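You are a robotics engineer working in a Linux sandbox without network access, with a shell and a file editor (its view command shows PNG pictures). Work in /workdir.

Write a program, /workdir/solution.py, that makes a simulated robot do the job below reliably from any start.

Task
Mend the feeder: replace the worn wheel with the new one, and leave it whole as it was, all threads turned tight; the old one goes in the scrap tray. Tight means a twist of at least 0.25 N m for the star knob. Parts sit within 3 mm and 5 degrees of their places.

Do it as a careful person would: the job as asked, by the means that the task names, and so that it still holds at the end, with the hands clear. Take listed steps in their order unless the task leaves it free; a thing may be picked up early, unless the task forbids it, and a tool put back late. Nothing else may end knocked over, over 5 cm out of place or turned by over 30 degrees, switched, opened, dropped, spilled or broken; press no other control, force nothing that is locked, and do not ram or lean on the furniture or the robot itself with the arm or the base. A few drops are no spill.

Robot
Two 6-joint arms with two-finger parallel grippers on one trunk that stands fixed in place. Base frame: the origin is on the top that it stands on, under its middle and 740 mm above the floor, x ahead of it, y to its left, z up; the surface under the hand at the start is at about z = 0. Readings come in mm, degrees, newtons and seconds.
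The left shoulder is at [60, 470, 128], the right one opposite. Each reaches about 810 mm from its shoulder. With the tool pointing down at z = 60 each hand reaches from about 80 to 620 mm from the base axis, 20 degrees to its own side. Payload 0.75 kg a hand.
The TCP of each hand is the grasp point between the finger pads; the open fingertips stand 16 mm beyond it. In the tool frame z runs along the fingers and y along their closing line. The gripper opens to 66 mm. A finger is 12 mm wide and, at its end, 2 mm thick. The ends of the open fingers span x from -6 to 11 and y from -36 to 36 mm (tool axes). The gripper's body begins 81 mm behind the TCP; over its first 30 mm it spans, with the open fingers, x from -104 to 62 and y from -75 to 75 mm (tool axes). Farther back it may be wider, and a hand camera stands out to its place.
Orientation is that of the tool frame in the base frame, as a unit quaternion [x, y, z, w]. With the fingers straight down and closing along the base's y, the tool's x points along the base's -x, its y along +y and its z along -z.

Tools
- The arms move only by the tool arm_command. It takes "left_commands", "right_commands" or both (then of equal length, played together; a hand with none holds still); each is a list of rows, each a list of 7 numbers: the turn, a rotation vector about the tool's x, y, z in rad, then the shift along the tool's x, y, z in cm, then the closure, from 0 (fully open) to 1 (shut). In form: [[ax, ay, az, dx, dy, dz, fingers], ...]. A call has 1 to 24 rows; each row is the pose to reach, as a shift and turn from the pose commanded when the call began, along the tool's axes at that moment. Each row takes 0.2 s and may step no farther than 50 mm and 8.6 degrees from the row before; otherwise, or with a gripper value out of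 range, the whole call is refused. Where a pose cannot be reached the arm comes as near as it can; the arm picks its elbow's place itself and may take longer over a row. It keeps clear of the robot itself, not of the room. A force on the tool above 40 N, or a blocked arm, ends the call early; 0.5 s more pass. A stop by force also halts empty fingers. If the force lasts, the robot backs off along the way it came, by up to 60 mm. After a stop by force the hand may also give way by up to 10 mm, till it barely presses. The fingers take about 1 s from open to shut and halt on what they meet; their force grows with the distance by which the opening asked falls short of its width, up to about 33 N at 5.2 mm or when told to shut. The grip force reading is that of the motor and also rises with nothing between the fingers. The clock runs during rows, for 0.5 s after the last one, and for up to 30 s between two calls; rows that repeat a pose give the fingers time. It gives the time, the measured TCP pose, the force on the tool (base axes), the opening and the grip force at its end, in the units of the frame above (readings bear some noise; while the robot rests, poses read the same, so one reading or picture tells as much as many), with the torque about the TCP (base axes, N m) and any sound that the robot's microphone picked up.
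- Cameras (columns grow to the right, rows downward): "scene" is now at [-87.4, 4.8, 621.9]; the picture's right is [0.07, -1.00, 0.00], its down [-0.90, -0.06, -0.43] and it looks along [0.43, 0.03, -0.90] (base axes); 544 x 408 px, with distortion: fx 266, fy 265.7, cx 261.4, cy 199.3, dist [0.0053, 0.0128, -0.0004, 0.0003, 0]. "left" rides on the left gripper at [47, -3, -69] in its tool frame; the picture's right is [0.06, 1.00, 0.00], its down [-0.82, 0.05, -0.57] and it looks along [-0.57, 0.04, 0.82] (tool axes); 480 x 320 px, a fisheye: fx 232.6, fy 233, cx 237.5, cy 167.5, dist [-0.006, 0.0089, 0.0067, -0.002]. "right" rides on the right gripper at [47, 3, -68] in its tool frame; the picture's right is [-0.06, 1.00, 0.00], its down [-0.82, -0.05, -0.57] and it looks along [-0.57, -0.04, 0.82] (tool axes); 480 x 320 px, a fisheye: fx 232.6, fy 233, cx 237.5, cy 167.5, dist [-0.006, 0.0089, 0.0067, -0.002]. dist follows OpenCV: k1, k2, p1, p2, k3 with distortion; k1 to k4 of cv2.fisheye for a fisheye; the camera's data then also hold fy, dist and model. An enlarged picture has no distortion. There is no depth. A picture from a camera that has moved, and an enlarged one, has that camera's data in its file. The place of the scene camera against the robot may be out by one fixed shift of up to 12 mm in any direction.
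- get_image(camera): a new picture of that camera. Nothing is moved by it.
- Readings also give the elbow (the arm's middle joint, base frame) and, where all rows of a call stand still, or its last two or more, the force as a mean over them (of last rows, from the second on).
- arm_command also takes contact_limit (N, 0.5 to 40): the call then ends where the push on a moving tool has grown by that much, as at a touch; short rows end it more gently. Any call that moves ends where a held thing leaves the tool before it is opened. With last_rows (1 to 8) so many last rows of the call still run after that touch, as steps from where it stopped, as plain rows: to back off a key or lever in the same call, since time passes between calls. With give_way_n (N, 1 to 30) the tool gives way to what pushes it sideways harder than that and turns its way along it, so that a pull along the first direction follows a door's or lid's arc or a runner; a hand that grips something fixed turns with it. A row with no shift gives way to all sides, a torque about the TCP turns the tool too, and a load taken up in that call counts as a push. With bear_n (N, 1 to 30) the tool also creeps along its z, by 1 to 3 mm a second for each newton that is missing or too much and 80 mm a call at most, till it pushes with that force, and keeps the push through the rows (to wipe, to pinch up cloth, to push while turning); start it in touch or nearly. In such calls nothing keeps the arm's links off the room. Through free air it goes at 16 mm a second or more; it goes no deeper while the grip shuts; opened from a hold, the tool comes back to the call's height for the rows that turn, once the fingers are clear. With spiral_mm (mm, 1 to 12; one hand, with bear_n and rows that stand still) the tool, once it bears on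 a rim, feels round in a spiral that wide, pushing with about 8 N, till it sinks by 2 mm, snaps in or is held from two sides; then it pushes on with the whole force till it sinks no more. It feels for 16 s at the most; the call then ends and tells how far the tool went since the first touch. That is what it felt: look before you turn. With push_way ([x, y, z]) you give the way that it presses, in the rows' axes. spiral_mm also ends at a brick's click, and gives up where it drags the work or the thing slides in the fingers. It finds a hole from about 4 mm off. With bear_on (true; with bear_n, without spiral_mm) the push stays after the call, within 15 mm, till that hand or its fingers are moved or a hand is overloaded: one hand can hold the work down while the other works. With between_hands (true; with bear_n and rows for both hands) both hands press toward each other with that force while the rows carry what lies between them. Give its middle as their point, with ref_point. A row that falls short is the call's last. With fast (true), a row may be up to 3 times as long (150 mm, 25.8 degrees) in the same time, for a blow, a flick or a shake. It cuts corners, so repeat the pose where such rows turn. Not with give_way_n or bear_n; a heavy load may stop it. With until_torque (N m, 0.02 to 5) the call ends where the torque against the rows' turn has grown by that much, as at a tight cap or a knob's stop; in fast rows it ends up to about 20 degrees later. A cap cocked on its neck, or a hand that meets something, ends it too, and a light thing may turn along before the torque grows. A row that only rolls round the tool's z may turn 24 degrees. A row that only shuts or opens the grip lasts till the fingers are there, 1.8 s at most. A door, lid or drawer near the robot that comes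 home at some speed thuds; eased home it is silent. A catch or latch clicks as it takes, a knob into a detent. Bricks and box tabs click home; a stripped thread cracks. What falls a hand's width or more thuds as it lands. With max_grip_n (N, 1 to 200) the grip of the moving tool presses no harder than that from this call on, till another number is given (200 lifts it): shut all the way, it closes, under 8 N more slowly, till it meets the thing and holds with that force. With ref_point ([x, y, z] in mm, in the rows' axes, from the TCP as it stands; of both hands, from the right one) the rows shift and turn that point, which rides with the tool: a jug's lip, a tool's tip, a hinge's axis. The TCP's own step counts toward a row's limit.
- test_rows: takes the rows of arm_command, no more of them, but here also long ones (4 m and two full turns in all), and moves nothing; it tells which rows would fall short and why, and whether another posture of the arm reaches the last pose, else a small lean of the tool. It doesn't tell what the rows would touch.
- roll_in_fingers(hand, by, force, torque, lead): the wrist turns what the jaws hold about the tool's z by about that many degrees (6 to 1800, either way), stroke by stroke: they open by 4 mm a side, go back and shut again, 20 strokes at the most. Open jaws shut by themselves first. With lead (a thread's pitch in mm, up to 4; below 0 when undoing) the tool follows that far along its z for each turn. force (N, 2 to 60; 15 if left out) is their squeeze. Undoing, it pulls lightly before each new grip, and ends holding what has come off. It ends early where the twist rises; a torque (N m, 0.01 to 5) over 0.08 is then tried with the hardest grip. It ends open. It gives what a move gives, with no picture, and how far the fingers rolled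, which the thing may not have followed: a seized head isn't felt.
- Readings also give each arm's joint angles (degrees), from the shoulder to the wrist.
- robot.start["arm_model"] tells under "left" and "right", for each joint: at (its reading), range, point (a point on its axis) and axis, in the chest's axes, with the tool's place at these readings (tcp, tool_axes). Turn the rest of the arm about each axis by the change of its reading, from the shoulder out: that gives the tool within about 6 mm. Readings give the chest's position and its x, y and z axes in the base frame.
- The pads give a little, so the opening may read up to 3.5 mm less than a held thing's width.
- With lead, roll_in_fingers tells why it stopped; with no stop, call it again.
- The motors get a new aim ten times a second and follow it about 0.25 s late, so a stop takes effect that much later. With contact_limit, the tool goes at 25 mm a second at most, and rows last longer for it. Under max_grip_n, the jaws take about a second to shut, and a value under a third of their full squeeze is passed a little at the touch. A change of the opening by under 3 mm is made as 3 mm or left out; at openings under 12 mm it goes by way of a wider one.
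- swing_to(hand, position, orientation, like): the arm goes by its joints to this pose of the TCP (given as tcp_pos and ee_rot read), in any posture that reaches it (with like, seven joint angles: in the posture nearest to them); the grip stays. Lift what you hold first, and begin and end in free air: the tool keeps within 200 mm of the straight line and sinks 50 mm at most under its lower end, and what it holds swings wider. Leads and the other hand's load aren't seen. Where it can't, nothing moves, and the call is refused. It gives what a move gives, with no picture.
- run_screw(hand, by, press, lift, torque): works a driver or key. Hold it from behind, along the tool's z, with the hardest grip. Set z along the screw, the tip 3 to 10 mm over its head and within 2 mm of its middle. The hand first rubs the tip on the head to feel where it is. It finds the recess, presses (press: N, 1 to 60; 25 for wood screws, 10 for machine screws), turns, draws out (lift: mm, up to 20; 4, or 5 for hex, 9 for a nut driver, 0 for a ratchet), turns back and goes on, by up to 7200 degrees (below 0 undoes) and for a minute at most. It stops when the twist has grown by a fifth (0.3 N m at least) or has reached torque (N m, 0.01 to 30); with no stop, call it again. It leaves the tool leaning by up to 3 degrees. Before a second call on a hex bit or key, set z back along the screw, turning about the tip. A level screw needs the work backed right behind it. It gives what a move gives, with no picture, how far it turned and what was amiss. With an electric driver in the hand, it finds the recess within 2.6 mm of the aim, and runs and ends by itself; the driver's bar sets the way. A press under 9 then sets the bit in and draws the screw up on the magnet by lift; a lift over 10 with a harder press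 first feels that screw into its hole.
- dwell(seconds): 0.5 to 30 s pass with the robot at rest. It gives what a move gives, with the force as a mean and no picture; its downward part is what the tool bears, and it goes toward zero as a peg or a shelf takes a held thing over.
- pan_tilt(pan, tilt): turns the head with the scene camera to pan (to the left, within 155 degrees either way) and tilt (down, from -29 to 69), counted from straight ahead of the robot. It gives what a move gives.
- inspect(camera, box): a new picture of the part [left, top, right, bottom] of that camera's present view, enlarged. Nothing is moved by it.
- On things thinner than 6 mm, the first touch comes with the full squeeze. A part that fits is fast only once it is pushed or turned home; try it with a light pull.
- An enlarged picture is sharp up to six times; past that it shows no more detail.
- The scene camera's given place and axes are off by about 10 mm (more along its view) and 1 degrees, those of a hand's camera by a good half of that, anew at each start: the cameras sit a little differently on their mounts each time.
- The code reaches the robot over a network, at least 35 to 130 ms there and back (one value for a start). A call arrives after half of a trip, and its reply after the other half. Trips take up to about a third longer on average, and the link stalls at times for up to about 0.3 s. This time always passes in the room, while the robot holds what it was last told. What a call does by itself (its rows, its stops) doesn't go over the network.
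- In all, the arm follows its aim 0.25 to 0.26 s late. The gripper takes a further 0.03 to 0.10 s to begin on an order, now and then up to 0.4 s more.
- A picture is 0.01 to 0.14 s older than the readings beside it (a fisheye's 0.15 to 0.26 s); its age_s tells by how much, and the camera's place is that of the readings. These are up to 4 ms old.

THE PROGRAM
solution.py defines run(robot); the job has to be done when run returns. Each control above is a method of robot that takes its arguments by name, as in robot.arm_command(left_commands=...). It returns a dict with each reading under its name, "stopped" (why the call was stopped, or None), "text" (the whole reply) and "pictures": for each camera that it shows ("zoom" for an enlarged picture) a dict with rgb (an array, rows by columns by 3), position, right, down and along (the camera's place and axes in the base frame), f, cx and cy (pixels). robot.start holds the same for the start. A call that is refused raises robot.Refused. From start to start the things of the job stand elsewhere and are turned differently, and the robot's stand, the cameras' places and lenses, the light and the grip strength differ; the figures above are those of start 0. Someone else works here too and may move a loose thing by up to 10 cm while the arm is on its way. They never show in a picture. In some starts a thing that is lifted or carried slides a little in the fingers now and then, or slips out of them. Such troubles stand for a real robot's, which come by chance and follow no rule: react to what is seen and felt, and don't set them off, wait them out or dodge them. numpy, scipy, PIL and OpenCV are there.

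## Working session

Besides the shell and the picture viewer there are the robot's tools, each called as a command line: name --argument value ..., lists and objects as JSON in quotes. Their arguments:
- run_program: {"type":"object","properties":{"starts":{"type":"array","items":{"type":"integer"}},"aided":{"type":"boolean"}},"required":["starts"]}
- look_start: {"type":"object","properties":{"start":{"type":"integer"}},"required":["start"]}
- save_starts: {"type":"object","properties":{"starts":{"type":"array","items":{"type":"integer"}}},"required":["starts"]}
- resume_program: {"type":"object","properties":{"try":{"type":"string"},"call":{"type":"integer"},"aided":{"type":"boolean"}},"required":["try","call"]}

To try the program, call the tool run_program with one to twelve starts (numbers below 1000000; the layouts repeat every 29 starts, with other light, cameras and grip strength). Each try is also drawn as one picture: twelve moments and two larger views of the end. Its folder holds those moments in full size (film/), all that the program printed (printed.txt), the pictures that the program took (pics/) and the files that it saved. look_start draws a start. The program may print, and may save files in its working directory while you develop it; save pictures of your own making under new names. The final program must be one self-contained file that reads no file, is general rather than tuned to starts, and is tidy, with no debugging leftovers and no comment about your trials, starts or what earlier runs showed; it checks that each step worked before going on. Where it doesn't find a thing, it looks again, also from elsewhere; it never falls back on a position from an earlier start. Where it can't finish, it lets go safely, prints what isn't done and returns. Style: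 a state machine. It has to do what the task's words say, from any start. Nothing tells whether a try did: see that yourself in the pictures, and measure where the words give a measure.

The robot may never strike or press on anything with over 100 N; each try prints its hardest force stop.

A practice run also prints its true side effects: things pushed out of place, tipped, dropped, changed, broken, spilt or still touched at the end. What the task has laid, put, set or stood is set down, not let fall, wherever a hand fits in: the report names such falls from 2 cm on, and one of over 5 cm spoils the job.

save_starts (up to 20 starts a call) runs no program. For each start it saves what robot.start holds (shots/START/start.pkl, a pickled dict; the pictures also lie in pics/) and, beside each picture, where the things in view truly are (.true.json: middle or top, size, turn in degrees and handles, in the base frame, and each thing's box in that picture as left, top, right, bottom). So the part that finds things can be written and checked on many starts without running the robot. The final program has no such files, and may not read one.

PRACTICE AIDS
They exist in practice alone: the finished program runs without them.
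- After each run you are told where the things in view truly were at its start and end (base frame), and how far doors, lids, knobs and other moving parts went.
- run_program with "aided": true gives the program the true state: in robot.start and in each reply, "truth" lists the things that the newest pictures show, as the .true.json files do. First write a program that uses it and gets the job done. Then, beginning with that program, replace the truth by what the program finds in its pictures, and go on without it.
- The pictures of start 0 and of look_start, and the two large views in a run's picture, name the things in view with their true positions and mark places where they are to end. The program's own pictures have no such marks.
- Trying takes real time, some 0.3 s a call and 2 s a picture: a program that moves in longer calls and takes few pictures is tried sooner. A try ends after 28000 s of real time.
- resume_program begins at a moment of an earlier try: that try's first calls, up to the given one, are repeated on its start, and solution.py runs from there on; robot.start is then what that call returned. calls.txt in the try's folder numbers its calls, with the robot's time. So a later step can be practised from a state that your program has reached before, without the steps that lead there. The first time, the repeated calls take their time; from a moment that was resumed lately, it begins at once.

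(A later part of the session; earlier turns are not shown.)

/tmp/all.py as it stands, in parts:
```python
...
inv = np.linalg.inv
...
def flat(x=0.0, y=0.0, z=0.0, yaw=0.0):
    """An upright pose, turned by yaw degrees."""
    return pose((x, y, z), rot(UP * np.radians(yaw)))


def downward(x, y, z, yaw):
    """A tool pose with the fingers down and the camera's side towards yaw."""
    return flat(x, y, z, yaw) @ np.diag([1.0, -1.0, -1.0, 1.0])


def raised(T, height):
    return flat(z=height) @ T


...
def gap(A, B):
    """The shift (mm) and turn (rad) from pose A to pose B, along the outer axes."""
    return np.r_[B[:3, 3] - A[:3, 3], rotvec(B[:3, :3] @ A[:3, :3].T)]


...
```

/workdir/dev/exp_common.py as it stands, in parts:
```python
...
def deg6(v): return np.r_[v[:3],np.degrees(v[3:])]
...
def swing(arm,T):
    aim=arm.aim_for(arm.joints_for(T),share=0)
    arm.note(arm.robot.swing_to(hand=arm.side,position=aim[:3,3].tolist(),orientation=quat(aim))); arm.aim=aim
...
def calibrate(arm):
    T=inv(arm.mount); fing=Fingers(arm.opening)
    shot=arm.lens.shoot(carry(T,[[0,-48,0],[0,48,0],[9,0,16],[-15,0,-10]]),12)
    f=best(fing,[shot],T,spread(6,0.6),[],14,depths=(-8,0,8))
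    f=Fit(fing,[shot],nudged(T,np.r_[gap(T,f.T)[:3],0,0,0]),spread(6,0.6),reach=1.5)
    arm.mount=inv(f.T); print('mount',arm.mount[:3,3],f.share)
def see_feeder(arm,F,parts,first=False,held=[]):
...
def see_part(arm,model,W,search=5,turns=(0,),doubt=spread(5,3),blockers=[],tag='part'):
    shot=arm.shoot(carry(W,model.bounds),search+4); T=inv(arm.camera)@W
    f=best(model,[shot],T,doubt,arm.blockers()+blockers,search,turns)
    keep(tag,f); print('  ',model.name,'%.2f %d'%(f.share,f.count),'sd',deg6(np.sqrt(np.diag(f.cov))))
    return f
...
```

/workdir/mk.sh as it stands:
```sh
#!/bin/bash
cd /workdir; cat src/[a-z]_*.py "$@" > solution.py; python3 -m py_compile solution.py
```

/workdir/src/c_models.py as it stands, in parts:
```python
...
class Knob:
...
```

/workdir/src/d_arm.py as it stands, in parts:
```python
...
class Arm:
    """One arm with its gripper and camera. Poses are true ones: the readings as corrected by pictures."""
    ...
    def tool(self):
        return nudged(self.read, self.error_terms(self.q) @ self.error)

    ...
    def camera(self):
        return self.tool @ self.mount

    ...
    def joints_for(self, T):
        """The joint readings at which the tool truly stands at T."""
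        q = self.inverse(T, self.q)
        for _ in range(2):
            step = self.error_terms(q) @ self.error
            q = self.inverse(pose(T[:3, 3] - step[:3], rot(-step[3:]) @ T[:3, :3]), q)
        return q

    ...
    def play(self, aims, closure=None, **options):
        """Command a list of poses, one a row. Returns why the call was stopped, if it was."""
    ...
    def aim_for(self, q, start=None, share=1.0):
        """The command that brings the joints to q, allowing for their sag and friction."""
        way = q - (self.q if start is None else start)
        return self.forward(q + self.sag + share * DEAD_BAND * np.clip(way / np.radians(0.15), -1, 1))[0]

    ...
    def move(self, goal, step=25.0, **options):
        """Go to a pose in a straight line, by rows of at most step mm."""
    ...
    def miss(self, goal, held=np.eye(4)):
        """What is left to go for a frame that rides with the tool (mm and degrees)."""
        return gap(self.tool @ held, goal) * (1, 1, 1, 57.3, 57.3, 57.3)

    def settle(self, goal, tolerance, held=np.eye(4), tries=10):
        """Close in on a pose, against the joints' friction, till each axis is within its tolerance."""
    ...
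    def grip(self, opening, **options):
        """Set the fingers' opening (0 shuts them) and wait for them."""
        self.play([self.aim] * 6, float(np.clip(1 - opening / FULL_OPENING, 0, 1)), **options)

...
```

```bash
cd /workdir && cat dev/exp_common.py dev/e1.py dev/lib.py dev/base.py mont.py
```

```text
import pickle, time
np.set_printoptions(precision=2, suppress=True, linewidth=220)
def deg6(v): return np.r_[v[:3],np.degrees(v[3:])]
FITS=[]
def keep(tag,*fits):
    FITS.append((tag,[dict(model=type(f.model).__name__,T=f.T,share=f.share,blockers=f.blockers,pics=[dict(rgb=s.raw,f=s.f,cx=s.centre[0],cy=s.centre[1]) for s in f.shots]) for f in fits]))
    pickle.dump(FITS,open('fits.pkl','wb'))
_si=Shot.__init__
def _init(self,p): _si(self,p); self.raw=p['rgb']
Shot.__init__=_init
def quat(T): return Rotation.from_matrix(T[:3,:3]).as_quat().tolist()
def swing(arm,T):
    aim=arm.aim_for(arm.joints_for(T),share=0)
    arm.note(arm.robot.swing_to(hand=arm.side,position=aim[:3,3].tolist(),orientation=quat(aim))); arm.aim=aim
def best(model,shots,T,doubt,blockers,search,turns=(0,),depths=(0,)):
    ray=unit(T[:3,3])
    c=[Fit(model,shots,nudged(T,np.r_[ray*d,0,0,0]),doubt,blockers,search,turns,reach=max(2,min(6,search/2))) for d in depths]
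    return max(c,key=lambda f:f.share)
def calibrate(arm):
    T=inv(arm.mount); fing=Fingers(arm.opening)
    shot=arm.lens.shoot(carry(T,[[0,-48,0],[0,48,0],[9,0,16],[-15,0,-10]]),12)
    f=best(fing,[shot],T,spread(6,0.6),[],14,depths=(-8,0,8))
    f=Fit(fing,[shot],nudged(T,np.r_[gap(T,f.T)[:3],0,0,0]),spread(6,0.6),reach=1.5)
    arm.mount=inv(f.T); print('mount',arm.mount[:3,3],f.share)
def see_feeder(arm,F,parts,first=False,held=[]):
    C=inv(arm.camera); shot=arm.shoot(carry(F,Feeder.bounds),20 if first else 6)
    def bl(T): return arm.blockers()+[b for m,P in parts for b in placed(m.hull,T@P,1.5)]+[b for m,P in held for b in placed(m.hull,inv(arm.mount)@P,2)]
    T=C@F
    if first: f=best(Feeder(),[shot],T,spread(20,5),bl(T),25,(-6,-3,0,3,6),(-15,0,15))
    else: f=best(Feeder(),[shot],T,spread(5,2),bl(T),4)
    f=Fit(Feeder(),[shot],f.T,spread(20,5),bl(f.T),reach=1.5)
    print('  feeder %.2f %d'%(f.share,f.count),'surprise',deg6(gap(arm.camera@f.T,F)),'sd',deg6(np.sqrt(np.diag(f.cov))))
    arm.correct(f,F); keep('feeder',f); return f
def see_part(arm,model,W,search=5,turns=(0,),doubt=spread(5,3),blockers=[],tag='part'):
    shot=arm.shoot(carry(W,model.bounds),search+4); T=inv(arm.camera)@W
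    f=best(model,[shot],T,doubt,arm.blockers()+blockers,search,turns)
    keep(tag,f); print('  ',model.name,'%.2f %d'%(f.share,f.count),'sd',deg6(np.sqrt(np.diag(f.cov))))
    return f
def txt(r): return ' | '.join(l for l in r['text'].split('\n') if not any(l.startswith(k) for k in ('left_','chest','head','right_elbow','right_ee')))
def run(robot):
    R,L=Arm(robot,'right'),Arm(robot,'left')
    T={t['name']:t for t in robot.start['truth'] if 'centre' in t}
    F=flat(*T['strap feeder']['centre'][:2],0,T['strap feeder']['yaw'])
    swing(L,downward(250,400,250,180)); swing(R,downward(200,-250,200,-90)); calibrate(R)
    parts=[(Plate,flat(z=60)),(Knob,flat(68,0,67)),(Wheel,flat(-28,0,34))]
    R.move(F@downward(40,0,160,0)); see_feeder(R,F,parts,True)
    R.move(F@downward(68,0,120,0)); see_feeder(R,F,parts)
    g=F@downward(68,0,120,0); print(R.miss(g)); print(R.settle(g,np.array([.6,.6,1,.6,.6,1])),R.miss(g))
    f=see_part(R,Knob(),F@flat(68,0,67)); print(deg6(gap(np.eye(4),inv(F)@R.camera@f.T)))
    R.grip(50)
    g=F@downward(68,0,87,0); R.move(g,step=8); print(R.miss(g)); print(R.settle(g,np.array([.6,.6,1,.6,.6,1])),R.miss(g))
    see_feeder(R,F,parts)
    for k in range(6):
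        r=robot.roll_in_fingers(hand='right',by=-360,force=25,lead=-2); R.note(r); R.forget_aim(); print(txt(r)); print('tool',deg6(gap(downward(0,0,0,0),inv(F)@R.tool)))
        f=see_part(R,Knob(),F@flat(68,0,68+1.5*k),turns=range(0,72,9)); print(deg6(gap(np.eye(4),inv(F)@R.camera@f.T)))
        if R.opening<39: break
    robot.get_image(camera='right')
import glob,pickle,json,os,sys,time
_src=''.join(open(f).read() for f in sorted(glob.glob('/workdir/src/[a-z]_*.py')))
exec(compile(_src,'/tmp/all.py','exec')); open('/tmp/all.py','w').write(_src)
np.set_printoptions(precision=2, suppress=True, linewidth=220)
def camT(p): return pose(p['position'],Rotation.from_matrix(np.column_stack([p['right'],p['down'],p['along']])).as_matrix())
def loadpic(path):
    p=json.load(open(path[:-4]+'.json')); p['rgb']=cv2.imread(path)[...,::-1].copy(); return p
def toolT(r,h): return pose(r[h+'_tcp_pos'],Rotation.from_quat(r[h+'_ee_rot']).as_matrix())
def deg6(v): return np.r_[v[:3],np.degrees(v[3:])]
def draw(fits,k=0,scale=2,text=''):
    shot=fits[0].shots[k]
    im=cv2.resize(shot.rgb[...,::-1].clip(0,255).astype(np.uint8),None,fx=scale,fy=scale,interpolation=cv2.INTER_CUBIC)
    for f in fits:
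        P,px,n,kinds,w=visible_outline(f.model,f.T,shot,f.blockers)
        if not len(P): continue
        off,cl=seek_edges(shot,px,n,kinds,2.0)
        for p,o,c in zip(px,off,cl):
            cv2.circle(im,tuple(np.round(((p+0.5)*scale-0.5)*16).astype(int)),20,(0,255,0) if abs(o)<1.3 and c>0.25 else (255,0,255),-1,cv2.LINE_AA,4)
    text=text+' '+' '.join(f'{f.share:.2f}/{f.count}' for f in fits)
    cv2.putText(im,text,(4,16),0,0.5,(0,0,0),3); cv2.putText(im,text,(4,16),0,0.5,(0,255,255),1)
    return im
def sheet(ims,cols,out='/tmp/a.png'):
    h=max(i.shape[0] for i in ims); w=max(i.shape[1] for i in ims); P=[]
    for i in ims:
        c=np.zeros((h,w,3),np.uint8); c[:i.shape[0],:i.shape[1]]=i; P.append(c)
    while len(P)%cols: P.append(np.zeros((h,w,3),np.uint8))
    cv2.imwrite(out,np.vstack([np.hstack(P[j:j+cols]) for j in range(0,len(P),cols)]))
def calib(make,keys,fits,iters=6,mm=(1.5,1.0,0.7,0.5,0.5,0.5,0.5,0.5),prior=3.0):
    """joint fit of G[keys] and the poses"""
    for it in range(iters):
        m0=make(); ms=[]
        for k in keys:
            G[k]+=1e-4; ms.append(make()); G[k]-=1e-4
        H=np.eye(len(keys))/prior**2; b=np.zeros(len(keys)); tot=[]
        for f in fits:
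            f.model=m0
            for _ in range(2): f.refine(f.T,inv(spread(20,8)),mm[it])
            Js=[];offs=[];ws=[]
            for shot in f.shots:
                eye=inv(f.T)[:3,3]; rows=m0.outline(eye); allP=carry(f.T,rows[:,:3])
                P,px,n,kinds,w=visible_outline(m0,f.T,shot,f.blockers)
                if not len(P): continue
                idx=np.argmin(((P[:,None]-allP[None])**2).sum(2),1)
                reach=max(2,mm[it]*shot.f/np.median(P[:,2])); off,cl=seek_edges(shot,px,n,kinds,reach)
                pull=np.c_[n,-np.sum(n*P[:,:2],1)/P[:,2]]*shot.f/P[:,2:]
                Jg=[]
                for k,m in zip(keys,ms):
                    G[k]+=1e-4; r2=m.outline(eye); G[k]-=1e-4
                    Jg.append(np.sum(pull*(carry(f.T,r2[idx,:3])-P),1)/1e-4 if r2.shape==rows.shape else np.zeros(len(P)))
                Js.append(np.c_[pull,np.cross(P-f.T[:3,3],pull),np.array(Jg).T]); offs.append(off); ws.append(w*cl/(1+(off/(reach/3))**2)**2)
            J=np.vstack(Js); off=np.concatenate(offs); w=np.concatenate(ws)
            A=J.T@(J*w[:,None]); r=J.T@(w*off); A[:6,:6]+=inv(spread(20,8))
            S=A[6:,:6]@inv(A[:6,:6]); H+=A[6:,6:]-S@A[:6,6:]; b+=r[6:]-S@r[:6]; tot.append(f.share)
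        d=np.linalg.solve(H,b)
        for k,v in zip(keys,d): G[k]+=float(v)*1.3
        print(it,'share %.3f'%np.mean(tot),' '.join(f'{k}={G[k]:.2f}' for k in keys))
    print('sd',np.sqrt(np.diag(inv(H))))
import numpy as np, cv2, time, pickle
from scipy.spatial.transform import Rotation as Rot
np.set_printoptions(precision=2, suppress=True, linewidth=200)
def down(yaw):
    a=np.radians(yaw); x=np.array([np.cos(a),np.sin(a),0]); z=np.array([0,0,-1.]); return np.column_stack([x,np.cross(z,x),z])
def Rv(v): return Rot.from_rotvec(v).as_matrix()
def rv(R): return Rot.from_matrix(R).as_rotvec()
def Rz(d): return Rv([0,0,np.radians(d)])
def axes(p): return np.column_stack([p['right'],p['down'],p['along']])
def undist(cam,uv):
    K=np.array([[cam['f'],0,cam['cx']],[0,cam['fy'],cam['cy']],[0,0,1.]]); uv=np.array(uv,float).reshape(-1,1,2)
    if cam['model']=='fisheye': return cv2.fisheye.undistortPoints(uv,K,np.array(cam['dist'],float)).reshape(-1,2)
    return cv2.undistortPoints(uv,K,np.array(cam['dist'],float)).reshape(-1,2)
def dist(cam,xy):
    xy=np.array(xy,float).reshape(-1,2); d=cam['dist']; r=np.maximum(np.hypot(*xy.T),1e-9)
    if cam['model']=='fisheye':
        t=np.arctan(r); s=t*(1+d[0]*t**2+d[1]*t**4+d[2]*t**6+d[3]*t**8)/r
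    else: s=1+d[0]*r**2+d[1]*r**4
    return xy*s[:,None]*[cam['f'],cam['fy']]+[cam['cx'],cam['cy']]
def box_for(cam,c,half):
    from scipy.optimize import least_squares
    H,W=cam['rgb'].shape[:2]
    def win(b):
        t=np.linspace(0,1,5)
        u=b[0]+(b[2]-b[0])*t; v=b[1]+(b[3]-b[1])*t
        P=undist(cam,[(x,y) for x in u for y in v]); lo,hi=P.min(0),P.max(0)
        return (lo+hi)/2,(hi-lo)/2
    p=dist(cam,[c])[0]; s=half*cam['f']*0.6
    b0=np.clip([p[0]-s,p[1]-s/2,p[0]+s,p[1]+s/2],[0,0,10,10],[W-10,H-10,W,H]).astype(float)
    def f(b):
        cc,hh=win(b); return [cc[0]-c[0],cc[1]-c[1],hh[0]-half,0.02*(hh[1]-half*0.5)]
    b=least_squares(f,b0,bounds=([0,0,10,10],[W-10,H-10,W,H])).x
    return [int(round(x)) for x in b]
def mk(R,p):
    T=np.eye(4); T[:3,:3]=R; T[:3,3]=p; return T
inv=np.linalg.inv
class Kin:
    def __init__(s,start,h):
        m=start['arm_model'][h]; I=[0,1,3,4,5,6]
        s.at=np.radians(np.array(m['at'])[I]); s.rng=np.radians(np.array(m['range'])[I])
        s.pt=np.array(m['point'])[I]+start['chest position']; s.ax=np.array(m['axis'])[I]; s.ax/=np.linalg.norm(s.ax,axis=1)[:,None]
        s.T0=mk(Rot.from_matrix(np.array(m['tool_axes']).T).as_matrix(),np.array(m['tcp'])+start['chest position'])
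    def fk(s,q,jac=False):
        T=np.eye(4); A=[];P=[]
        for a,p,d in zip(s.ax,s.pt,q-s.at):
            A.append(T[:3,:3]@a); P.append(T[:3,:3]@p+T[:3,3]); R=Rv(a*d); T=T@mk(R,p-R@p)
        T=T@s.T0
        if not jac: return T
        A=np.array(A); P=np.array(P)
        return T,np.vstack([np.cross(A,T[:3,3]-P).T,A.T])
    def ik(s,T,q):
        q=q.copy()
        for i in range(30):
            F,J=s.fk(q,True); e=np.r_[T[:3,3]-F[:3,3],rv(T[:3,:3]@F[:3,:3].T)]
            d=np.linalg.solve(J,e); q+=d*min(1,0.3/max(1e-9,abs(d).max()))
            if abs(d).max()<1e-7: break
        return q
def pose(r,h): return mk(Rot.from_quat(r[h+'_ee_rot']).as_matrix(),r[h+'_tcp_pos'])
def joints(r,h): return np.radians(np.array(r[h+'_joint angles'])[[0,1,3,4,5,6]])
def rows_to(T0,T1,g,n=None,hold=1):
    D=inv(T0)@T1; w=rv(D[:3,:3]); d=D[:3,3]
    n=max(n or 1,int(np.ceil(np.linalg.norm(d)/30)),int(np.ceil(np.degrees(np.linalg.norm(w))/8)))
    return [[*(w*min(1,(i+1)/n)),*(d*min(1,(i+1)/n)/10),g] for i in range(n+hold)]
import sys,cv2,numpy as np
out=sys.argv[1]; cols=int(sys.argv[2]); fs=sys.argv[3:]
ims=[cv2.imread(f) for f in fs]
h=max(i.shape[0] for i in ims); w=max(i.shape[1] for i in ims)
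P=[]
for f,i in zip(fs,ims):
    c=np.zeros((h,w,3),np.uint8); c[:i.shape[0],:i.shape[1]]=i
    cv2.putText(c,'/'.join(f.split('/')[-3:]).replace('pics/','')[-40:],(3,12),0,0.4,(0,0,0),3); cv2.putText(c,'/'.join(f.split('/')[-3:]).replace('pics/','')[-40:],(3,12),0,0.4,(0,255,255),1)
    P.append(c)
while len(P)%cols: P.append(np.zeros((h,w,3),np.uint8))
cv2.imwrite(out,np.vstack([np.hstack(P[j:j+cols]) for j in range(0,len(P),cols)]))
```

```bash
cd /workdir && ls runs/008_start0 runs/008_start0/pics runs/008_start0/film && cat runs/008_start0/printed.txt | cut -c1-900 | head -40 && cat runs/008_start0/calls.txt | cut -c1-200
```

```text
runs/008_start0:
calls.txt
film
film.png
fits.pkl
pics
printed.txt
solution.py

runs/008_start0/film:
00_0s.png
01_6s.png
02_6s.png
03_12s.png
04_18s.png
05_18s.png
06_24s.png
07_24s.png
08_65s.png
09_72s.png
10_72s.png
11_76s.png

runs/008_start0/pics:
000_left.json
000_left.png
000_right.json
000_right.png
000_scene.json
000_scene.png
003_zoom.json
003_zoom.png
006_zoom.json
006_zoom.png
008_zoom.json
008_zoom.png
016_zoom.json
016_zoom.png
028_zoom.json
028_zoom.png
031_zoom.json
031_zoom.png
033_zoom.json
033_zoom.png
035_zoom.json
035_zoom.png
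038_zoom.json
038_zoom.png
040_zoom.json
040_zoom.png
042_zoom.json
042_zoom.png
043_right.json
043_right.png
mount [ 47.85   4.07 -78.12] 1.0
  feeder 1.00 224 surprise [  1.11 -11.41  -2.8   -1.28   1.6   -3.69] sd [0.09 0.1  0.18 0.13 0.21 0.13]
  feeder 0.94 211 surprise [ 0.4  -0.18 -0.14 -0.08  0.07 -0.  ] sd [0.07 0.08 0.15 0.09 0.14 0.09]
[-0.01  0.93 -0.73  0.26 -0.1  -0.12]
True [ 0.48  0.23 -0.01  0.02 -0.18 -0.27]
   star knob 0.90 123 sd [0.2  0.16 0.37 0.65 0.76 0.45]
[68.02 -0.21 66.54  0.05  0.25  0.02]
[-0.55 -0.21  0.37 -0.13 -0.13  0.16]
True [-0.05  0.1  -0.03 -0.04 -0.05  0.24]
  feeder 0.93 160 surprise [ 0.02  0.22 -0.16  0.07 -0.03  0.04] sd [0.08 0.08 0.14 0.08 0.15 0.1 ]
time: 65.2 | right_tcp_pos: [176.1, -68.0, 76.2] | right_force: [0.9, -4.1, 2.4] | right_mean force: [1.39, -3.75, 3.8] | right_torque: [0.09, -0.09, 0.01] | right_finger_gap: 40.2 | right_finger_force: 33.1 | right_joint angles: [75.1, 16.5, 0.0, 97.8, -2.7, 65.0, -65.4] | fingers rolled: -8.0 | strokes: 1 | stopped: the grip shut on nothing
tool [69.7   7.46 74.21  0.58 -1.6  54.56]
   star knob 0.68 92 sd [0.17 0.16 0.43 0.68 0.71 0.49]
[68.17 -0.2  66.69  0.08 -0.14  8.83]
time: 67.4 | right_tcp_pos: [176.1, -68.1, 76.2] | right_force: [2.4, -4.4, 4.6] | right_mean force: [1.19, -3.97, 3.74] | right_torque: [0.12, -0.02, -0.02] | right_finger_gap: 39.8 | right_finger_force: 33.5 | right_joint angles: [75.1, 16.5, 0.0, 97.8, -2.7, 65.0, -65.4] | fingers rolled: 0.0 | strokes: 0 | stopped: the jaws are shut, and hold nothing
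tool [69.8   7.47 74.21  0.58 -1.6  54.56]
   star knob 0.69 93 sd [0.17 0.16 0.46 0.69 0.75 0.49]
[68.23 -0.19 66.7   0.09 -0.13  8.79]
time: 69.6 | right_tcp_pos: [176.1, -68.1, 76.2] | right_force: [1.4, -3.8, 3.2] | right_mean force: [1.07, -4.13, 3.69] | right_torque: [0.24, -0.23, 0.02] | right_finger_gap: 39.8 | right_finger_force: 33.3 | right_joint angles: [75.1, 16.4, 0.0, 97.8, -2.7, 65.0, -65.4] | fingers rolled: 0.0 | strokes: 0 | stopped: the jaws are shut, and hold nothing
tool [69.8   7.47 74.21  0.58 -1.6  54.56]
   star knob 0.41 59 sd [0.25 0.23 0.53 0.99 1.03 0.88]
[68.73  0.66 67.56  1.21 -0.54 14.59]
time: 71.8 | right_tcp_pos: [176.1, -68.1, 76.2] | right_force: [1.2, -4.8, 3.3] | right_mean force: [1.09, -4.36, 3.5] | right_torque: [0.27, -0.28, 0.02] | right_finger_gap: 39.8 | right_finger_force: 32.8 | right_joint angles: [75.1, 16.4, 0.0, 97.8, -2.8, 65.0, -65.4] | fingers rolled: 0.0 | strokes: 0 | stopped: the jaws are shut, and hold nothing
tool [69.8   7.47 74.21  0.58 -1.6  54.56]
   star knob 0.45 63 sd [0.26 0.25 0.58 0.94 1.14 0.93]
[68.83  0.56 67.29  1.4  -1.65 15.25]
time: 74.0 | right_tcp_pos: [176.1, -68.2, 76.2] | right_force: [1.3, -3.2, 3.6] | right_mean force: [1.02, -4.03, 3.73] | right_torque: [0.14, -0.08, 0.02] | right_finger_gap: 39.4 | right_finger_force: 32.4 | right_joint angles: [75.2, 16.4, 0.0, 97.8, -3.0, 65.0, -65.2] | fingers rolled: 0.0 | strokes: 0 | stopped: the jaws are shut, and hold nothing
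tool [69.92  7.51 74.19  0.84 -1.67 54.56]
   star knob 0.43 58 sd [0.23 0.25 0.6  1.02 1.04 0.96]
[69.41  0.82 68.06  0.3  -1.87 15.18]
time: 76.2 | right_tcp_pos: [176.1, -68.3, 76.3] | right_force: [1.2, -3.2, 4.1] | right_mean force: [1.23, -3.29, 3.45] | right_torque: [0.1, -0.08, 0.0] | right_finger_gap: 39.4 | right_finger_force: 33.0 | right_joint angles: [75.2, 16.4, 0.0, 97.8, -3.1, 65.0, -65.1] | fingers rolled: 0.0 | strokes: 0 | stopped: the jaws are shut, and hold nothing
tool [70.02  7.52 74.29  0.84 -1.67 54.56]
   star knob 0.42 59 sd [0.28 0.25 0.6  1.01 1.19 1.1 ]
[69.11  0.74 67.76  0.87 -1.47 16.43]
1 1.7 s swing_to
2 3.5 s swing_to
3 3.6 s inspect
4 6.3 s arm_command
5 6.3 s inspect
6 7.8 s arm_command
7 7.9 s inspect
8 8.9 s arm_command
9 9.9 s arm_command
10 10.9 s arm_command
11 11.8 s arm_command
12 12.8 s arm_command
13 13.8 s arm_command
14 13.8 s inspect
15 16.0 s arm_command
16 17.8 s arm_command
17 18.8 s arm_command
18 19.7 s arm_command
19 20.7 s arm_command
20 21.7 s arm_command
21 22.6 s arm_command
22 23.6 s arm_command
23 24.6 s arm_command
24 24.6 s inspect
25 65.2 s roll_in_fingers
26 65.3 s inspect
27 67.4 s roll_in_fingers
28 67.5 s inspect
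29 69.6 s roll_in_fingers
30 69.7 s inspect
31 71.8 s roll_in_fingers
32 71.9 s inspect
33 74.0 s roll_in_fingers
34 74.1 s inspect
35 76.2 s roll_in_fingers
36 76.3 s inspect
37 76.4 s get_image
```

View /workdir/start0/pics/000_scene.png

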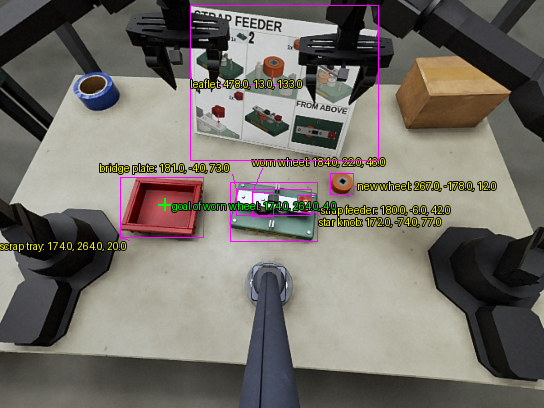

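```bash
cd /workdir && python3 - <<'E'
import pickle,numpy as np
s=pickle.load(open('shots/0/start.pkl','rb'))
print(s.keys()); print(s['arm_model']['right']); print(s['text'])
E
cat > dev/e2.py <<'E'
def roll(arm,deg,**o):
    n=int(np.ceil(abs(deg)/22)); return arm.play([arm.aim@flat(yaw=-deg*k/n) for k in range(1,n+1)],**o)
def run(robot):
    R,L=Arm(robot,'right'),Arm(robot,'left')
    T={t['name']:t for t in robot.start['truth'] if 'centre' in t}
    F=flat(*T['strap feeder']['centre'][:2],0,T['strap feeder']['yaw'])
    swing(L,downward(250,400,250,180)); swing(R,downward(200,-250,200,-90)); calibrate(R)
    parts=[(Plate,flat(z=60)),(Knob,flat(68,0,67)),(Wheel,flat(-28,0,34))]
    R.move(F@downward(40,0,160,0)); see_feeder(R,F,parts,True)
    R.move(F@downward(68,0,120,0)); see_feeder(R,F,parts)
    f=see_part(R,Knob(),F@flat(68,0,67)); K=inv(F)@R.camera@f.T; print(deg6(gap(np.eye(4),K)))
    R.grip(50)
    g=F@downward(68,0,88,0); R.move(g,step=8); print(R.miss(g)); print(R.settle(g,np.array([.6,.6,1,.6,.6,1])),R.miss(g))
    see_feeder(R,F,parts)
    def st(tag): print(tag,deg6(gap(downward(0,0,0,0),inv(F)@R.tool)),'gap',R.opening,'F',R.force,'T',R.reply['right_torque'],R.reply['stopped'],R.reply.get('sound'))
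    for k in range(8):
        R.grip(0); st('shut')
        roll(R,36); st('r36'); roll(R,36); st('r72')
        f=see_part(R,Knob(),F@K@flat(yaw=72),turns=range(0,72,9)); print('held',deg6(gap(np.eye(4),inv(F)@R.camera@f.T)))
        R.grip(48); st('open'); roll(R,-72); st('back')
        f=see_part(R,Knob(),F@K,turns=range(0,72,9)); K=inv(F)@R.camera@f.T; print('free',deg6(gap(np.eye(4),K)))
        print([ (t['name'],t.get('centre'),t.get('yaw')) for t in R.reply.get('truth',[]) if 'knob' in t['name']])
    robot.get_image(camera='right')
E
./mk.sh dev/exp_common.py dev/e2.py
```

```text
dict_keys(['stopped', 'text', 'time', 'left_tcp_pos', 'left_ee_rot', 'left_force', 'left_torque', 'left_finger_gap', 'left_finger_force', 'left_joint angles', 'left_elbow', 'right_tcp_pos', 'right_ee_rot', 'right_force', 'right_torque', 'right_finger_gap', 'right_finger_force', 'right_joint angles', 'right_elbow', 'chest position', 'chest axes', 'head pan, tilt', 'pictures', 'arm_model'])
{'at': [52.97, 21.71, 0.0, 58.57, 0.05, 100.8, 52.47], 'range': [[-175.0, 175.0], [-104.0, 70.0], [0.0, 0.0], [2.0, 178.0], [-175.0, 175.0], [-105.0, 126.0], [-175.0, 175.0]], 'point': [[60.0, -470.0, -48.0], [60.0, -470.0, 0.0], [60.0, -470.0, 0.0], [160.2, -337.2, 256.7], [278.9, -179.9, 290.5], [338.2, -101.2, 307.4], [337.0, -102.7, 202.6]], 'axis': [[0.0, 0.0, 1.0], [-0.7983, 0.6022, 0.0], [0.0, 0.0, 0.0], [-0.7983, 0.6022, 0.0], [0.5936, 0.7869, 0.1688], [-0.7984, 0.6021, 0.0009], [-0.012, -0.0145, -0.9998]], 'slides': [False, False, False, False, False, False, False], 'tcp': [335.9, -104.1, 107.7], 'tool_axes': [[-0.9999, -0.008, 0.0113], [-0.0082, 0.9999, -0.0144], [-0.0112, -0.0145, -0.9998]]}
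time: 0.0
left_tcp_pos: [318.0, 155.0, 274.3]
left_ee_rot: [0.002, 1.0, 0.007, -0.005]
left_force: [0.2, 0.1, -0.9]
left_torque: [-0.02, 0.04, 0.0]
left_finger_gap: 65.9
left_finger_force: 0.0
left_joint angles: [50.7, 11.4, 0.0, 66.4, 0.0, 103.3, 50.5]
left_elbow: [134.0, 379.1, 410.0]
right_tcp_pos: [335.9, -104.2, 235.6]
right_ee_rot: [-0.004, 1.0, -0.007, -0.005]
right_force: [0.0, 0.3, 0.4]
right_torque: [-0.05, -0.01, -0.02]
right_finger_gap: 65.9
right_finger_force: 0.1
right_joint angles: [53.0, 21.7, 0.0, 58.6, 0.1, 100.8, 52.5]
right_elbow: [159.8, -337.0, 384.9]
chest position: [0.2, 0.2, 128.1]
chest axes: [[1.0, 0.0, 0.0], [0.0, 1.0, 0.0], [0.0, 0.0, 1.0]]
head pan, tilt: [3.8, 64.6]
```

run_program --starts '[0]' --aided true

```text
start 0: the program ran to its end; ended at 78 s after 73 calls; force stops 0; side effects: none; picture: runs/009_start0/film.png
truly, at the start (base frame, mm): strap feeder middle [180.0, -6.0, 42.0], turned -97.0 degrees; new wheel middle [267.0, -178.0, 12.0], turned -40.0 degrees; bridge plate middle [181.0, -4.0, 73.0], turned -97.0 degrees; star knob middle [172.0, -74.0, 77.0], turned -97.0 degrees; worn wheel middle [184.0, 22.0, 46.0], turned -97.0 degrees; scrap tray top [174.0, 264.0, 4.0], turned -91.0 degrees; leaflet middle [478.0, 13.0, 133.0], turned -100.0 degrees; scrap tray middle [174.0, 264.0, 20.0], turned -91.0 degrees
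truly, at the end (base frame, mm): strap feeder middle [180.0, -6.0, 42.0], turned -97.0 degrees; new wheel middle [267.0, -178.0, 12.0], turned -40.0 degrees; bridge plate middle [181.0, -4.0, 73.0], turned -97.0 degrees; star knob middle [172.0, -74.0, 79.0], turned 110.0 degrees; worn wheel middle [184.0, 22.0, 46.0], turned -97.0 degrees; scrap tray top [174.0, 264.0, 4.0], turned -91.0 degrees; scrap tray middle [174.0, 264.0, 20.0], turned -91.0 degrees; leaflet middle [478.0, 13.0, 133.0], turned -100.0 degrees; tape roll middle [550.0, 555.0, 24.0], turned 0.0 degrees
82 86.61  0.06 -0.7   0.55] gap 48.0 F [ 1.3 -0.1  1.3] T [-0.14, 0.08, 0.1] None None
   star knob 0.81 114 sd [0.19 0.12 0.31 0.6  0.79 0.44]
free [67.89  0.11 67.51 -0.09  0.14 -6.99]
[('star knob', [172.0, -74.0, 79.0], -102.0)]
shut [71.17  0.37 86.82 -0.02 -0.78  0.06] gap 35.9 F [ 0.1 -2.8  1. ] T [0.18, -0.25, 0.03] None None
r36 [70.67  2.14 86.67  0.12 -0.6  35.33] gap 35.9 F [ 2.  -1.9  0.5] T [0.0, -0.13, -0.19] None None
r72 [69.08  2.88 86.93  0.28 -0.5  71.07] gap 35.9 F [ 1.2  0.1 -0.7] T [-0.04, -0.18, -0.15] None None
   star knob 0.88 104 sd [0.2  0.12 0.36 0.6  0.85 0.46]
held [68.19 -0.85 67.92 -0.01  0.22 64.05]
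open [71.24 -0.23 87.04 -0.67 -0.66 71.42] gap 48.0 F [-0.8 -5.7 -0.6] T [0.09, -0.1, -0.09] None None
back [69.69 -0.69 86.99 -0.14 -0.38  0.55] gap 48.0 F [0.7 0.6 0.4] T [0.11, 0.03, 0.09] None None
   star knob 0.81 113 sd [0.19 0.12 0.31 0.58 0.78 0.44]
free [67.96 -0.07 68.   -0.31  0.09 -9.14]
[('star knob', [172.0, -74.0, 79.0], -32.0)]
shut [70.14 -0.13 86.89  0.04 -0.54  0.22] gap 34.3 F [ 0.4 -0.7 -0.3] T [0.09, -0.25, 0.03] None None
r36 [69.9   1.05 87.18  0.03 -0.53 34.92] gap 34.3 F [0.4 2.  3. ] T [0.2, -0.2, -0.21] None None
r72 [69.26  1.4  87.14  0.19 -0.43 70.94] gap 34.3 F [3.2 3.7 1.8] T [0.22, -0.21, -0.12] None None
   star knob 0.89 99 sd [0.21 0.12 0.37 0.62 0.86 0.49]
held [68.32 -0.84 68.16 -0.07  0.35 63.07]
open [70.28 -1.2  86.49 -0.24 -0.55 71.66] gap 48.4 F [1.6 4.4 1.1] T [-0.14, -0.05, -0.07] None None
back [70.61 -1.58 86.41 -0.12 -0.54  0.79] gap 48.4 F [0.7 0.1 0.9] T [-0.16, 0.0, 0.13] None None
   star knob 0.81 108 sd [0.19 0.12 0.33 0.61 0.79 0.45]
free [ 67.08   0.14  68.33  -0.12   0.46 -10.2 ]
[('star knob', [172.0, -74.0, 79.0], 39.0)]
shut [70.61  0.01 86.4  -0.14 -0.38  0.3 ] gap 36.7 F [1.6 3.1 0.9] T [-0.16, -0.16, 0.03] None None
r36 [70.31  1.01 86.37  0.11 -0.44 34.92] gap 36.7 F [1.3 1.3 0.7] T [0.12, -0.22, -0.18] None None
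r72 [69.19  1.89 86.72  0.25 -0.15 71.4 ] gap 36.7 F [ 0.8  1.8 -0.1] T [0.1, -0.28, -0.11] None None
   star knob 0.89 109 sd [0.2  0.12 0.34 0.6  0.82 0.44]
held [68.18 -0.8  68.58  0.05  0.55 61.93]
open [70.68 -0.47 86.4  -0.34 -0.46 71.77] gap 48.0 F [ 0.7 -0.8 -0.4] T [0.14, -0.03, 0.0] None None
back [71.16 -1.23 86.52 -0.2  -0.63  0.87] gap 48.0 F [ 0.1 -2.   1.1] T [-0.01, -0.01, 0.09] None None
   star knob 0.84 116 sd [0.19 0.12 0.32 0.6  0.78 0.44]
free [ 67.68   0.18  68.43  -0.31   0.63 -11.  ]
[('star knob', [172.0, -74.0, 79.0], 110.0)]
```

```bash
cd /workdir && cat runs/009_start0/printed.txt | cut -c1-200
```

```text
mount [ 47.84   4.07 -78.12] 1.0
  feeder 1.00 224 surprise [  1.11 -11.87  -2.82  -1.42   1.62  -3.62] sd [0.1  0.1  0.18 0.14 0.21 0.13]
  feeder 0.94 205 surprise [ 0.45  0.65  0.38  0.11  0.01 -0.02] sd [0.07 0.08 0.15 0.09 0.15 0.09]
   star knob 0.92 127 sd [0.2  0.15 0.36 0.62 0.76 0.44]
[67.51  0.05 66.77  0.12  0.39 -0.02]
[-0.34 -0.81  0.98  0.4   0.12 -0.22]
True [-0.01 -0.05  0.07  0.14 -0.28  0.1 ]
  feeder 0.93 161 surprise [ 0.13 -0.51 -0.23  0.03 -0.04 -0.09] sd [0.07 0.08 0.14 0.08 0.15 0.1 ]
shut [68.77  0.2  87.58 -0.15 -0.23 -0.1 ] gap 36.7 F [ 0.3 -2.5  0.3] T [0.26, -0.01, 0.1] None None
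r36 [68.65  0.4  87.56 -0.09 -0.12 34.98] gap 36.7 F [ 0.8  0.3 -0.4] T [0.22, -0.19, -0.19] None None
r72 [68.43  0.58 87.65 -0.02 -0.09 71.08] gap 36.7 F [ 0.5  2.7 -0.1] T [0.24, -0.14, -0.17] None None
   star knob 0.90 107 sd [0.2  0.12 0.33 0.58 0.82 0.45]
held [68.03 -0.63 66.53  0.06  0.35 71.23]
open [69.78  0.22 87.79 -0.34 -0.46 71.3 ] gap 48.0 F [0.4 1.  1.2] T [0.12, -0.09, -0.05] None None
back [70.28 -0.52 87.3  -0.05 -0.46  0.39] gap 48.0 F [-0.3 -3.1  0.2] T [0.12, 0.01, 0.05] None None
   star knob 0.81 112 sd [0.2  0.12 0.32 0.58 0.79 0.45]
free [68.01  0.11 66.56  0.06  0.04 -2.24]
[('star knob', [172.0, -74.0, 78.0], -25.0)]
shut [70.56  0.4  87.41 -0.03 -0.62 -0.1 ] gap 34.3 F [ 1.5 -3.5  1.9] T [0.25, 0.22, 0.1] None None
r36 [70.04  1.46 87.48  0.03 -0.52 35.18] gap 34.3 F [2.5 1.1 2.4] T [-0.07, -0.06, -0.2] None None
r72 [68.79  1.94 87.62  0.26 -0.33 71.07] gap 34.3 F [0.9 2.1 0.4] T [0.07, -0.24, -0.17] None None
   star knob 0.90 102 sd [0.21 0.12 0.37 0.62 0.86 0.5 ]
held [68.11 -0.78 67.16  0.07  0.35 70.08]
open [70.    0.27 87.27 -0.07 -0.53 71.66] gap 48.4 F [1.6 2.9 0.7] T [0.08, -0.06, -0.03] None None
back [70.04 -1.05 86.9  -0.13 -0.38  0.46] gap 48.4 F [0.7 3.4 0.7] T [0.07, 0.01, 0.1] None None
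   star knob 0.81 111 sd [0.19 0.12 0.32 0.6  0.78 0.45]
free [67.89  0.36 66.91 -0.01  0.09 -4.12]
[('star knob', [172.0, -74.0, 78.0], 46.0)]
shut [70.32 -0.01 86.58  0.03 -0.37  0.06] gap 36.3 F [2.9 5.1 1.8] T [-0.19, -0.04, 0.05] None None
r36 [70.04  0.77 86.56  0.11 -0.44 35.17] gap 36.3 F [2.7 4.1 1.4] T [0.11, -0.17, -0.2] None None
r72 [69.23  1.59 86.93  0.17 -0.25 71.18] gap 36.3 F [ 1.1  2.5 -0.3] T [0.05, -0.24, -0.15] None None
   star knob 0.91 107 sd [0.2  0.12 0.34 0.59 0.83 0.45]
held [68.12 -0.81 67.26  0.16  0.56 69.49]
open [70.68 -0.47 86.7  -0.34 -0.46 71.55] gap 48.0 F [0.4 0.3 0.1] T [0.12, -0.03, -0.03] None None
back [70.63 -0.98 86.71 -0.13 -0.54  0.71] gap 48.0 F [0.3 0.4 0.5] T [0.13, -0.03, 0.14] None None
   star knob 0.83 113 sd [0.19 0.12 0.33 0.58 0.78 0.45]
free [67.97  0.33 67.24  0.12 -0.03 -3.62]
[('star knob', [172.0, -74.0, 78.0], 117.0)]
shut [71.07  0.48 86.8   0.13 -0.61 -0.02] gap 35.5 F [ 0.8 -0.4  0.6] T [0.01, -0.03, 0.06] None None
r36 [70.57  2.14 86.86  0.19 -0.51 35.17] gap 35.1 F [ 1.8 -2.1  0.3] T [0.11, -0.1, -0.19] None None
r72 [69.04  3.17 86.92  0.26 -0.33 71.07] gap 35.1 F [ 2.8  6.3 -0.4] T [-0.18, -0.13, -0.12] None None
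   star knob 0.90 101 sd [0.2  0.12 0.36 0.62 0.86 0.47]
held [68.18 -0.53 67.4  -0.04  0.3  67.12]
open [70.38  0.18 87.   -0.45 -0.2  71.3 ] gap 48.0 F [ 0.5 -0.7  0.4] T [0.1, -0.12, -0.08] None None
back [70.47 -0.39 86.8   0.04 -0.53  0.55] gap 48.0 F [2.2 2.6 1.1] T [-0.07, -0.02, 0.14] None None
   star knob 0.85 118 sd [0.19 0.12 0.31 0.58 0.78 0.44]
free [67.67  0.15 67.36 -0.2   0.06 -6.03]
[('star knob', [172.0, -74.0, 78.0], -173.0)]
shut [71.06 -0.34 86.82 -0.1  -0.71 -0.26] gap 35.1 F [ 0.9 -2.3  0.7] T [0.13, 0.35, 0.1] None None
r36 [71.18  1.19 86.89 -0.05 -0.62 35.08] gap 35.1 F [ 1.1 -2.8  0.7] T [0.1, -0.14, -0.2] None None
r72 [69.93  2.47 86.94  0.18 -0.43 70.82] gap 34.7 F [ 0.3 -1.3  0.6] T [-0.14, -0.1, -0.15] None None
   star knob 0.87 98 sd [0.21 0.12 0.36 0.61 0.88 0.47]
held [68.29 -0.9  67.61  0.18  0.42 66.22]
open [69.73  0.73 86.86 -0.09 -0.35 71.54] gap 48.0 F [0.6 4.3 1.5] T [-0.12, -0.02, -0.06] None None
back [71.13 -0.82 86.61  0.06 -0.7   0.55] gap 48.0 F [ 1.3 -0.1  1.3] T [-0.14, 0.08, 0.1] None None
   star knob 0.81 114 sd [0.19 0.12 0.31 0.6  0.79 0.44]
free [67.89  0.11 67.51 -0.09  0.14 -6.99]
[('star knob', [172.0, -74.0, 79.0], -102.0)]
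shut [71.17  0.37 86.82 -0.02 -0.78  0.06] gap 35.9 F [ 0.1 -2.8  1. ] T [0.18, -0.25, 0.03] None None
r36 [70.67  2.14 86.67  0.12 -0.6  35.33] gap 35.9 F [ 2.  -1.9  0.5] T [0.0, -0.13, -0.19] None None
r72 [69.08  2.88 86.93  0.28 -0.5  71.07] gap 35.9 F [ 1.2  0.1 -0.7] T [-0.04, -0.18, -0.15] None None
   star knob 0.88 104 sd [0.2  0.12 0.36 0.6  0.85 0.46]
held [68.19 -0.85 67.92 -0.01  0.22 64.05]
open [71.24 -0.23 87.04 -0.67 -0.66 71.42] gap 48.0 F [-0.8 -5.7 -0.6] T [0.09, -0.1, -0.09] None None
back [69.69 -0.69 86.99 -0.14 -0.38  0.55] gap 48.0 F [0.7 0.6 0.4] T [0.11, 0.03, 0.09] None None
   star knob 0.81 113 sd [0.19 0.12 0.31 0.58 0.78 0.44]
free [67.96 -0.07 68.   -0.31  0.09 -9.14]
[('star knob', [172.0, -74.0, 79.0], -32.0)]
shut [70.14 -0.13 86.89  0.04 -0.54  0.22] gap 34.3 F [ 0.4 -0.7 -0.3] T [0.09, -0.25, 0.03] None None
r36 [69.9   1.05 87.18  0.03 -0.53 34.92] gap 34.3 F [0.4 2.  3. ] T [0.2, -0.2, -0.21] None None
r72 [69.26  1.4  87.14  0.19 -0.43 70.94] gap 34.3 F [3.2 3.7 1.8] T [0.22, -0.21, -0.12] None None
   star knob 0.89 99 sd [0.21 0.12 0.37 0.62 0.86 0.49]
held [68.32 -0.84 68.16 -0.07  0.35 63.07]
open [70.28 -1.2  86.49 -0.24 -0.55 71.66] gap 48.4 F [1.6 4.4 1.1] T [-0.14, -0.05, -0.07] None None
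back [70.61 -1.58 86.41 -0.12 -0.54  0.79] gap 48.4 F [0.7 0.1 0.9] T [-0.16, 0.0, 0.13] None None
   star knob 0.81 108 sd [0.19 0.12 0.33 0.61 0.79 0.45]
free [ 67.08   0.14  68.33  -0.12   0.46 -10.2 ]
[('star knob', [172.0, -74.0, 79.0], 39.0)]
shut [70.61  0.01 86.4  -0.14 -0.38  0.3 ] gap 36.7 F [1.6 3.1 0.9] T [-0.16, -0.16, 0.03] None None
r36 [70.31  1.01 86.37  0.11 -0.44 34.92] gap 36.7 F [1.3 1.3 0.7] T [0.12, -0.22, -0.18] None None
r72 [69.19  1.89 86.72  0.25 -0.15 71.4 ] gap 36.7 F [ 0.8  1.8 -0.1] T [0.1, -0.28, -0.11] None None
   star knob 0.89 109 sd [0.2  0.12 0.34 0.6  0.82 0.44]
held [68.18 -0.8  68.58  0.05  0.55 61.93]
open [70.68 -0.47 86.4  -0.34 -0.46 71.77] gap 48.0 F [ 0.7 -0.8 -0.4] T [0.14, -0.03, 0.0] None None
back [71.16 -1.23 86.52 -0.2  -0.63  0.87] gap 48.0 F [ 0.1 -2.   1.1] T [-0.01, -0.01, 0.09] None None
   star knob 0.84 116 sd [0.19 0.12 0.32 0.6  0.78 0.44]
free [ 67.68   0.18  68.43  -0.31   0.63 -11.  ]
[('star knob', [172.0, -74.0, 79.0], 110.0)]
```

View /workdir/runs/009_start0/film.png

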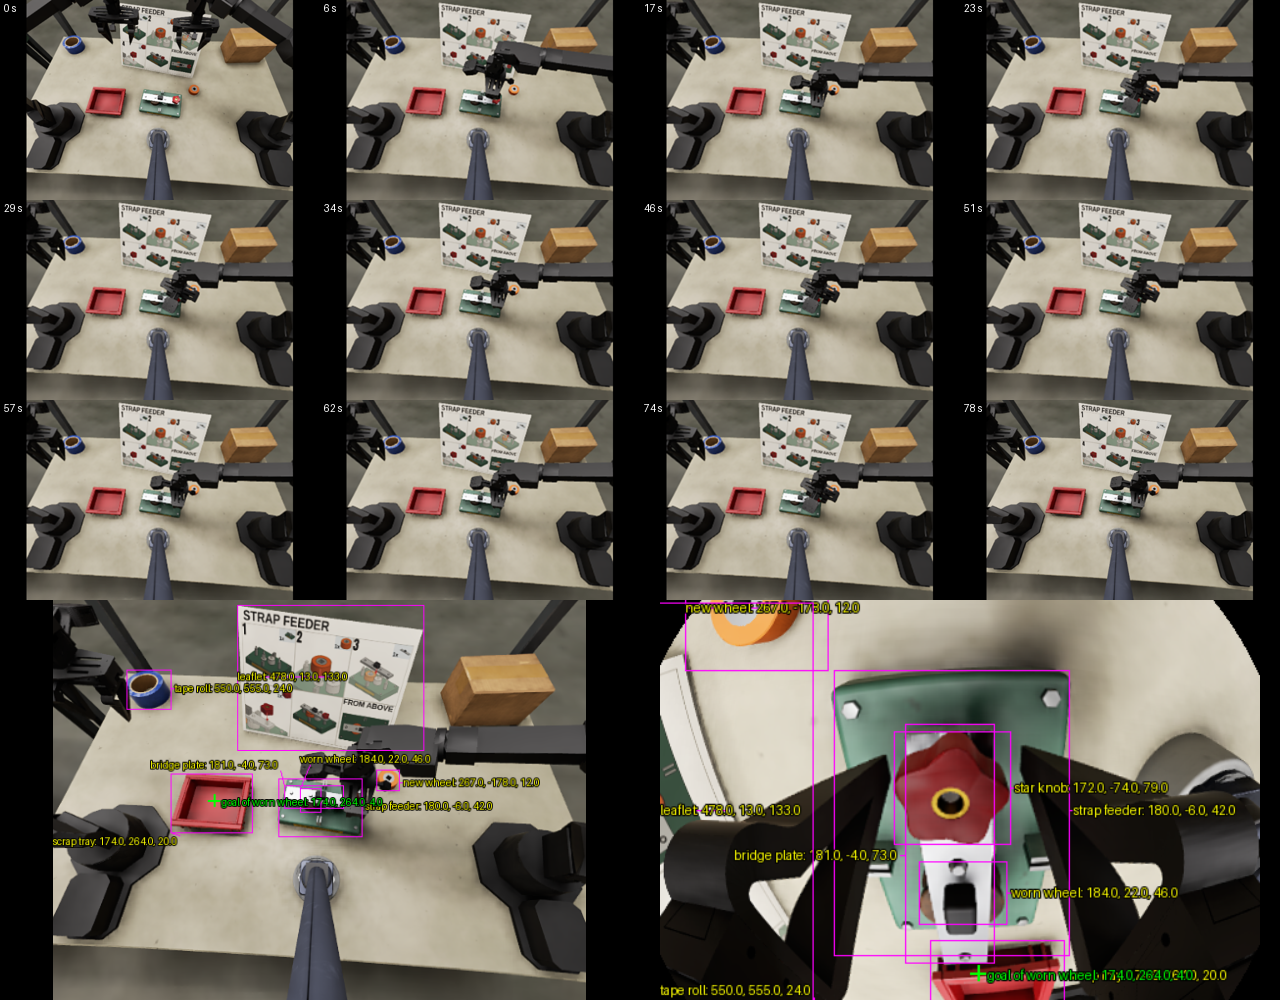

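```bash
cd /workdir && cat >> dev/exp_common.py <<'E'
def roll_aims(aim,deg):
    n=int(np.ceil(abs(deg)/22)); return [aim@flat(yaw=-deg*k/n) for k in range(1,n+1)]
def roll(arm,deg,**o): return arm.play(roll_aims(arm.aim,deg),**o)
TOL=np.array([.7,.7,1,.7,.7,1])
def show(T): return deg6(gap(np.eye(4),T))
E
cat > dev/e3.py <<'E'
def run(robot):
    R,L=Arm(robot,'right'),Arm(robot,'left')
    T={t['name']:t for t in robot.start['truth'] if 'centre' in t}
    F=flat(*T['strap feeder']['centre'][:2],0,T['strap feeder']['yaw'])
    swing(L,downward(250,400,250,180)); swing(R,downward(200,-250,200,-90)); calibrate(R)
    parts=[(Plate,flat(z=60)),(Knob,flat(68,0,67)),(Wheel,flat(-28,0,34))]
    R.move(F@downward(40,0,160,0)); see_feeder(R,F,parts,True)
    R.move(F@downward(68,0,120,0)); see_feeder(R,F,parts)
    f=see_part(R,Knob(),F@flat(68,0,67)); K=inv(F)@R.camera@f.T; print(show(K))
    R.grip(50)
    def st(tag): print(tag,deg6(gap(downward(0,0,0,0),inv(F)@R.tool)),'gap',R.opening,'F',R.force,'T',R.reply['right_torque'],R.reply['stopped'],R.reply.get('sound'))
    g=F@downward(68,0,88,-72); R.move(g,step=8)
    for k in range(40):
        if k%3==0:
            g=F@downward(68,0,K[2,3]+21,-72); R.settle(g,TOL*1.5,tries=4)
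        R.play([R.aim],1.0); z0=R.tool[2,3]; a0=R.aim; st('shut')
        up=R.aim_for(R.joints_for(raised(R.tool,5)))
        R.play([up]+roll_aims(up,144)); st('r144')
        if R.tool[2,3]-z0>3:
            print('OFF?',k); R.move(raised(R.tool,15),step=5); st('up')
            if R.tool[2,3]-z0>10: break
        R.play([a0@flat(yaw=-144)]*2); R.play([R.aim],1-48/66); roll(R,-144); st('back')
        f=see_part(R,Knob(),F@K,turns=range(-36,36,9)); K=inv(F)@R.camera@f.T; print(k,'free',show(K),[ (t.get('centre'),t.get('yaw')) for t in R.reply.get('truth',[]) if 'knob' in t['name']])
    robot.get_image(camera='right')
    R.move(F@downward(68,0,130,0)); robot.get_image(camera='right')
    f=see_part(R,Knob(),R.tool@inv(downward(0,0,21,0)),turns=range(-36,36,9)); print('in hand',show(downward(0,0,21,0)@R.mount@f.T))
    pickle.dump((R.error,R.doubt,R.mount,R.aim,R.sag,F),open('state.pkl','wb'))
E
./mk.sh dev/exp_common.py dev/e3.py
```

```text
(no output)
```

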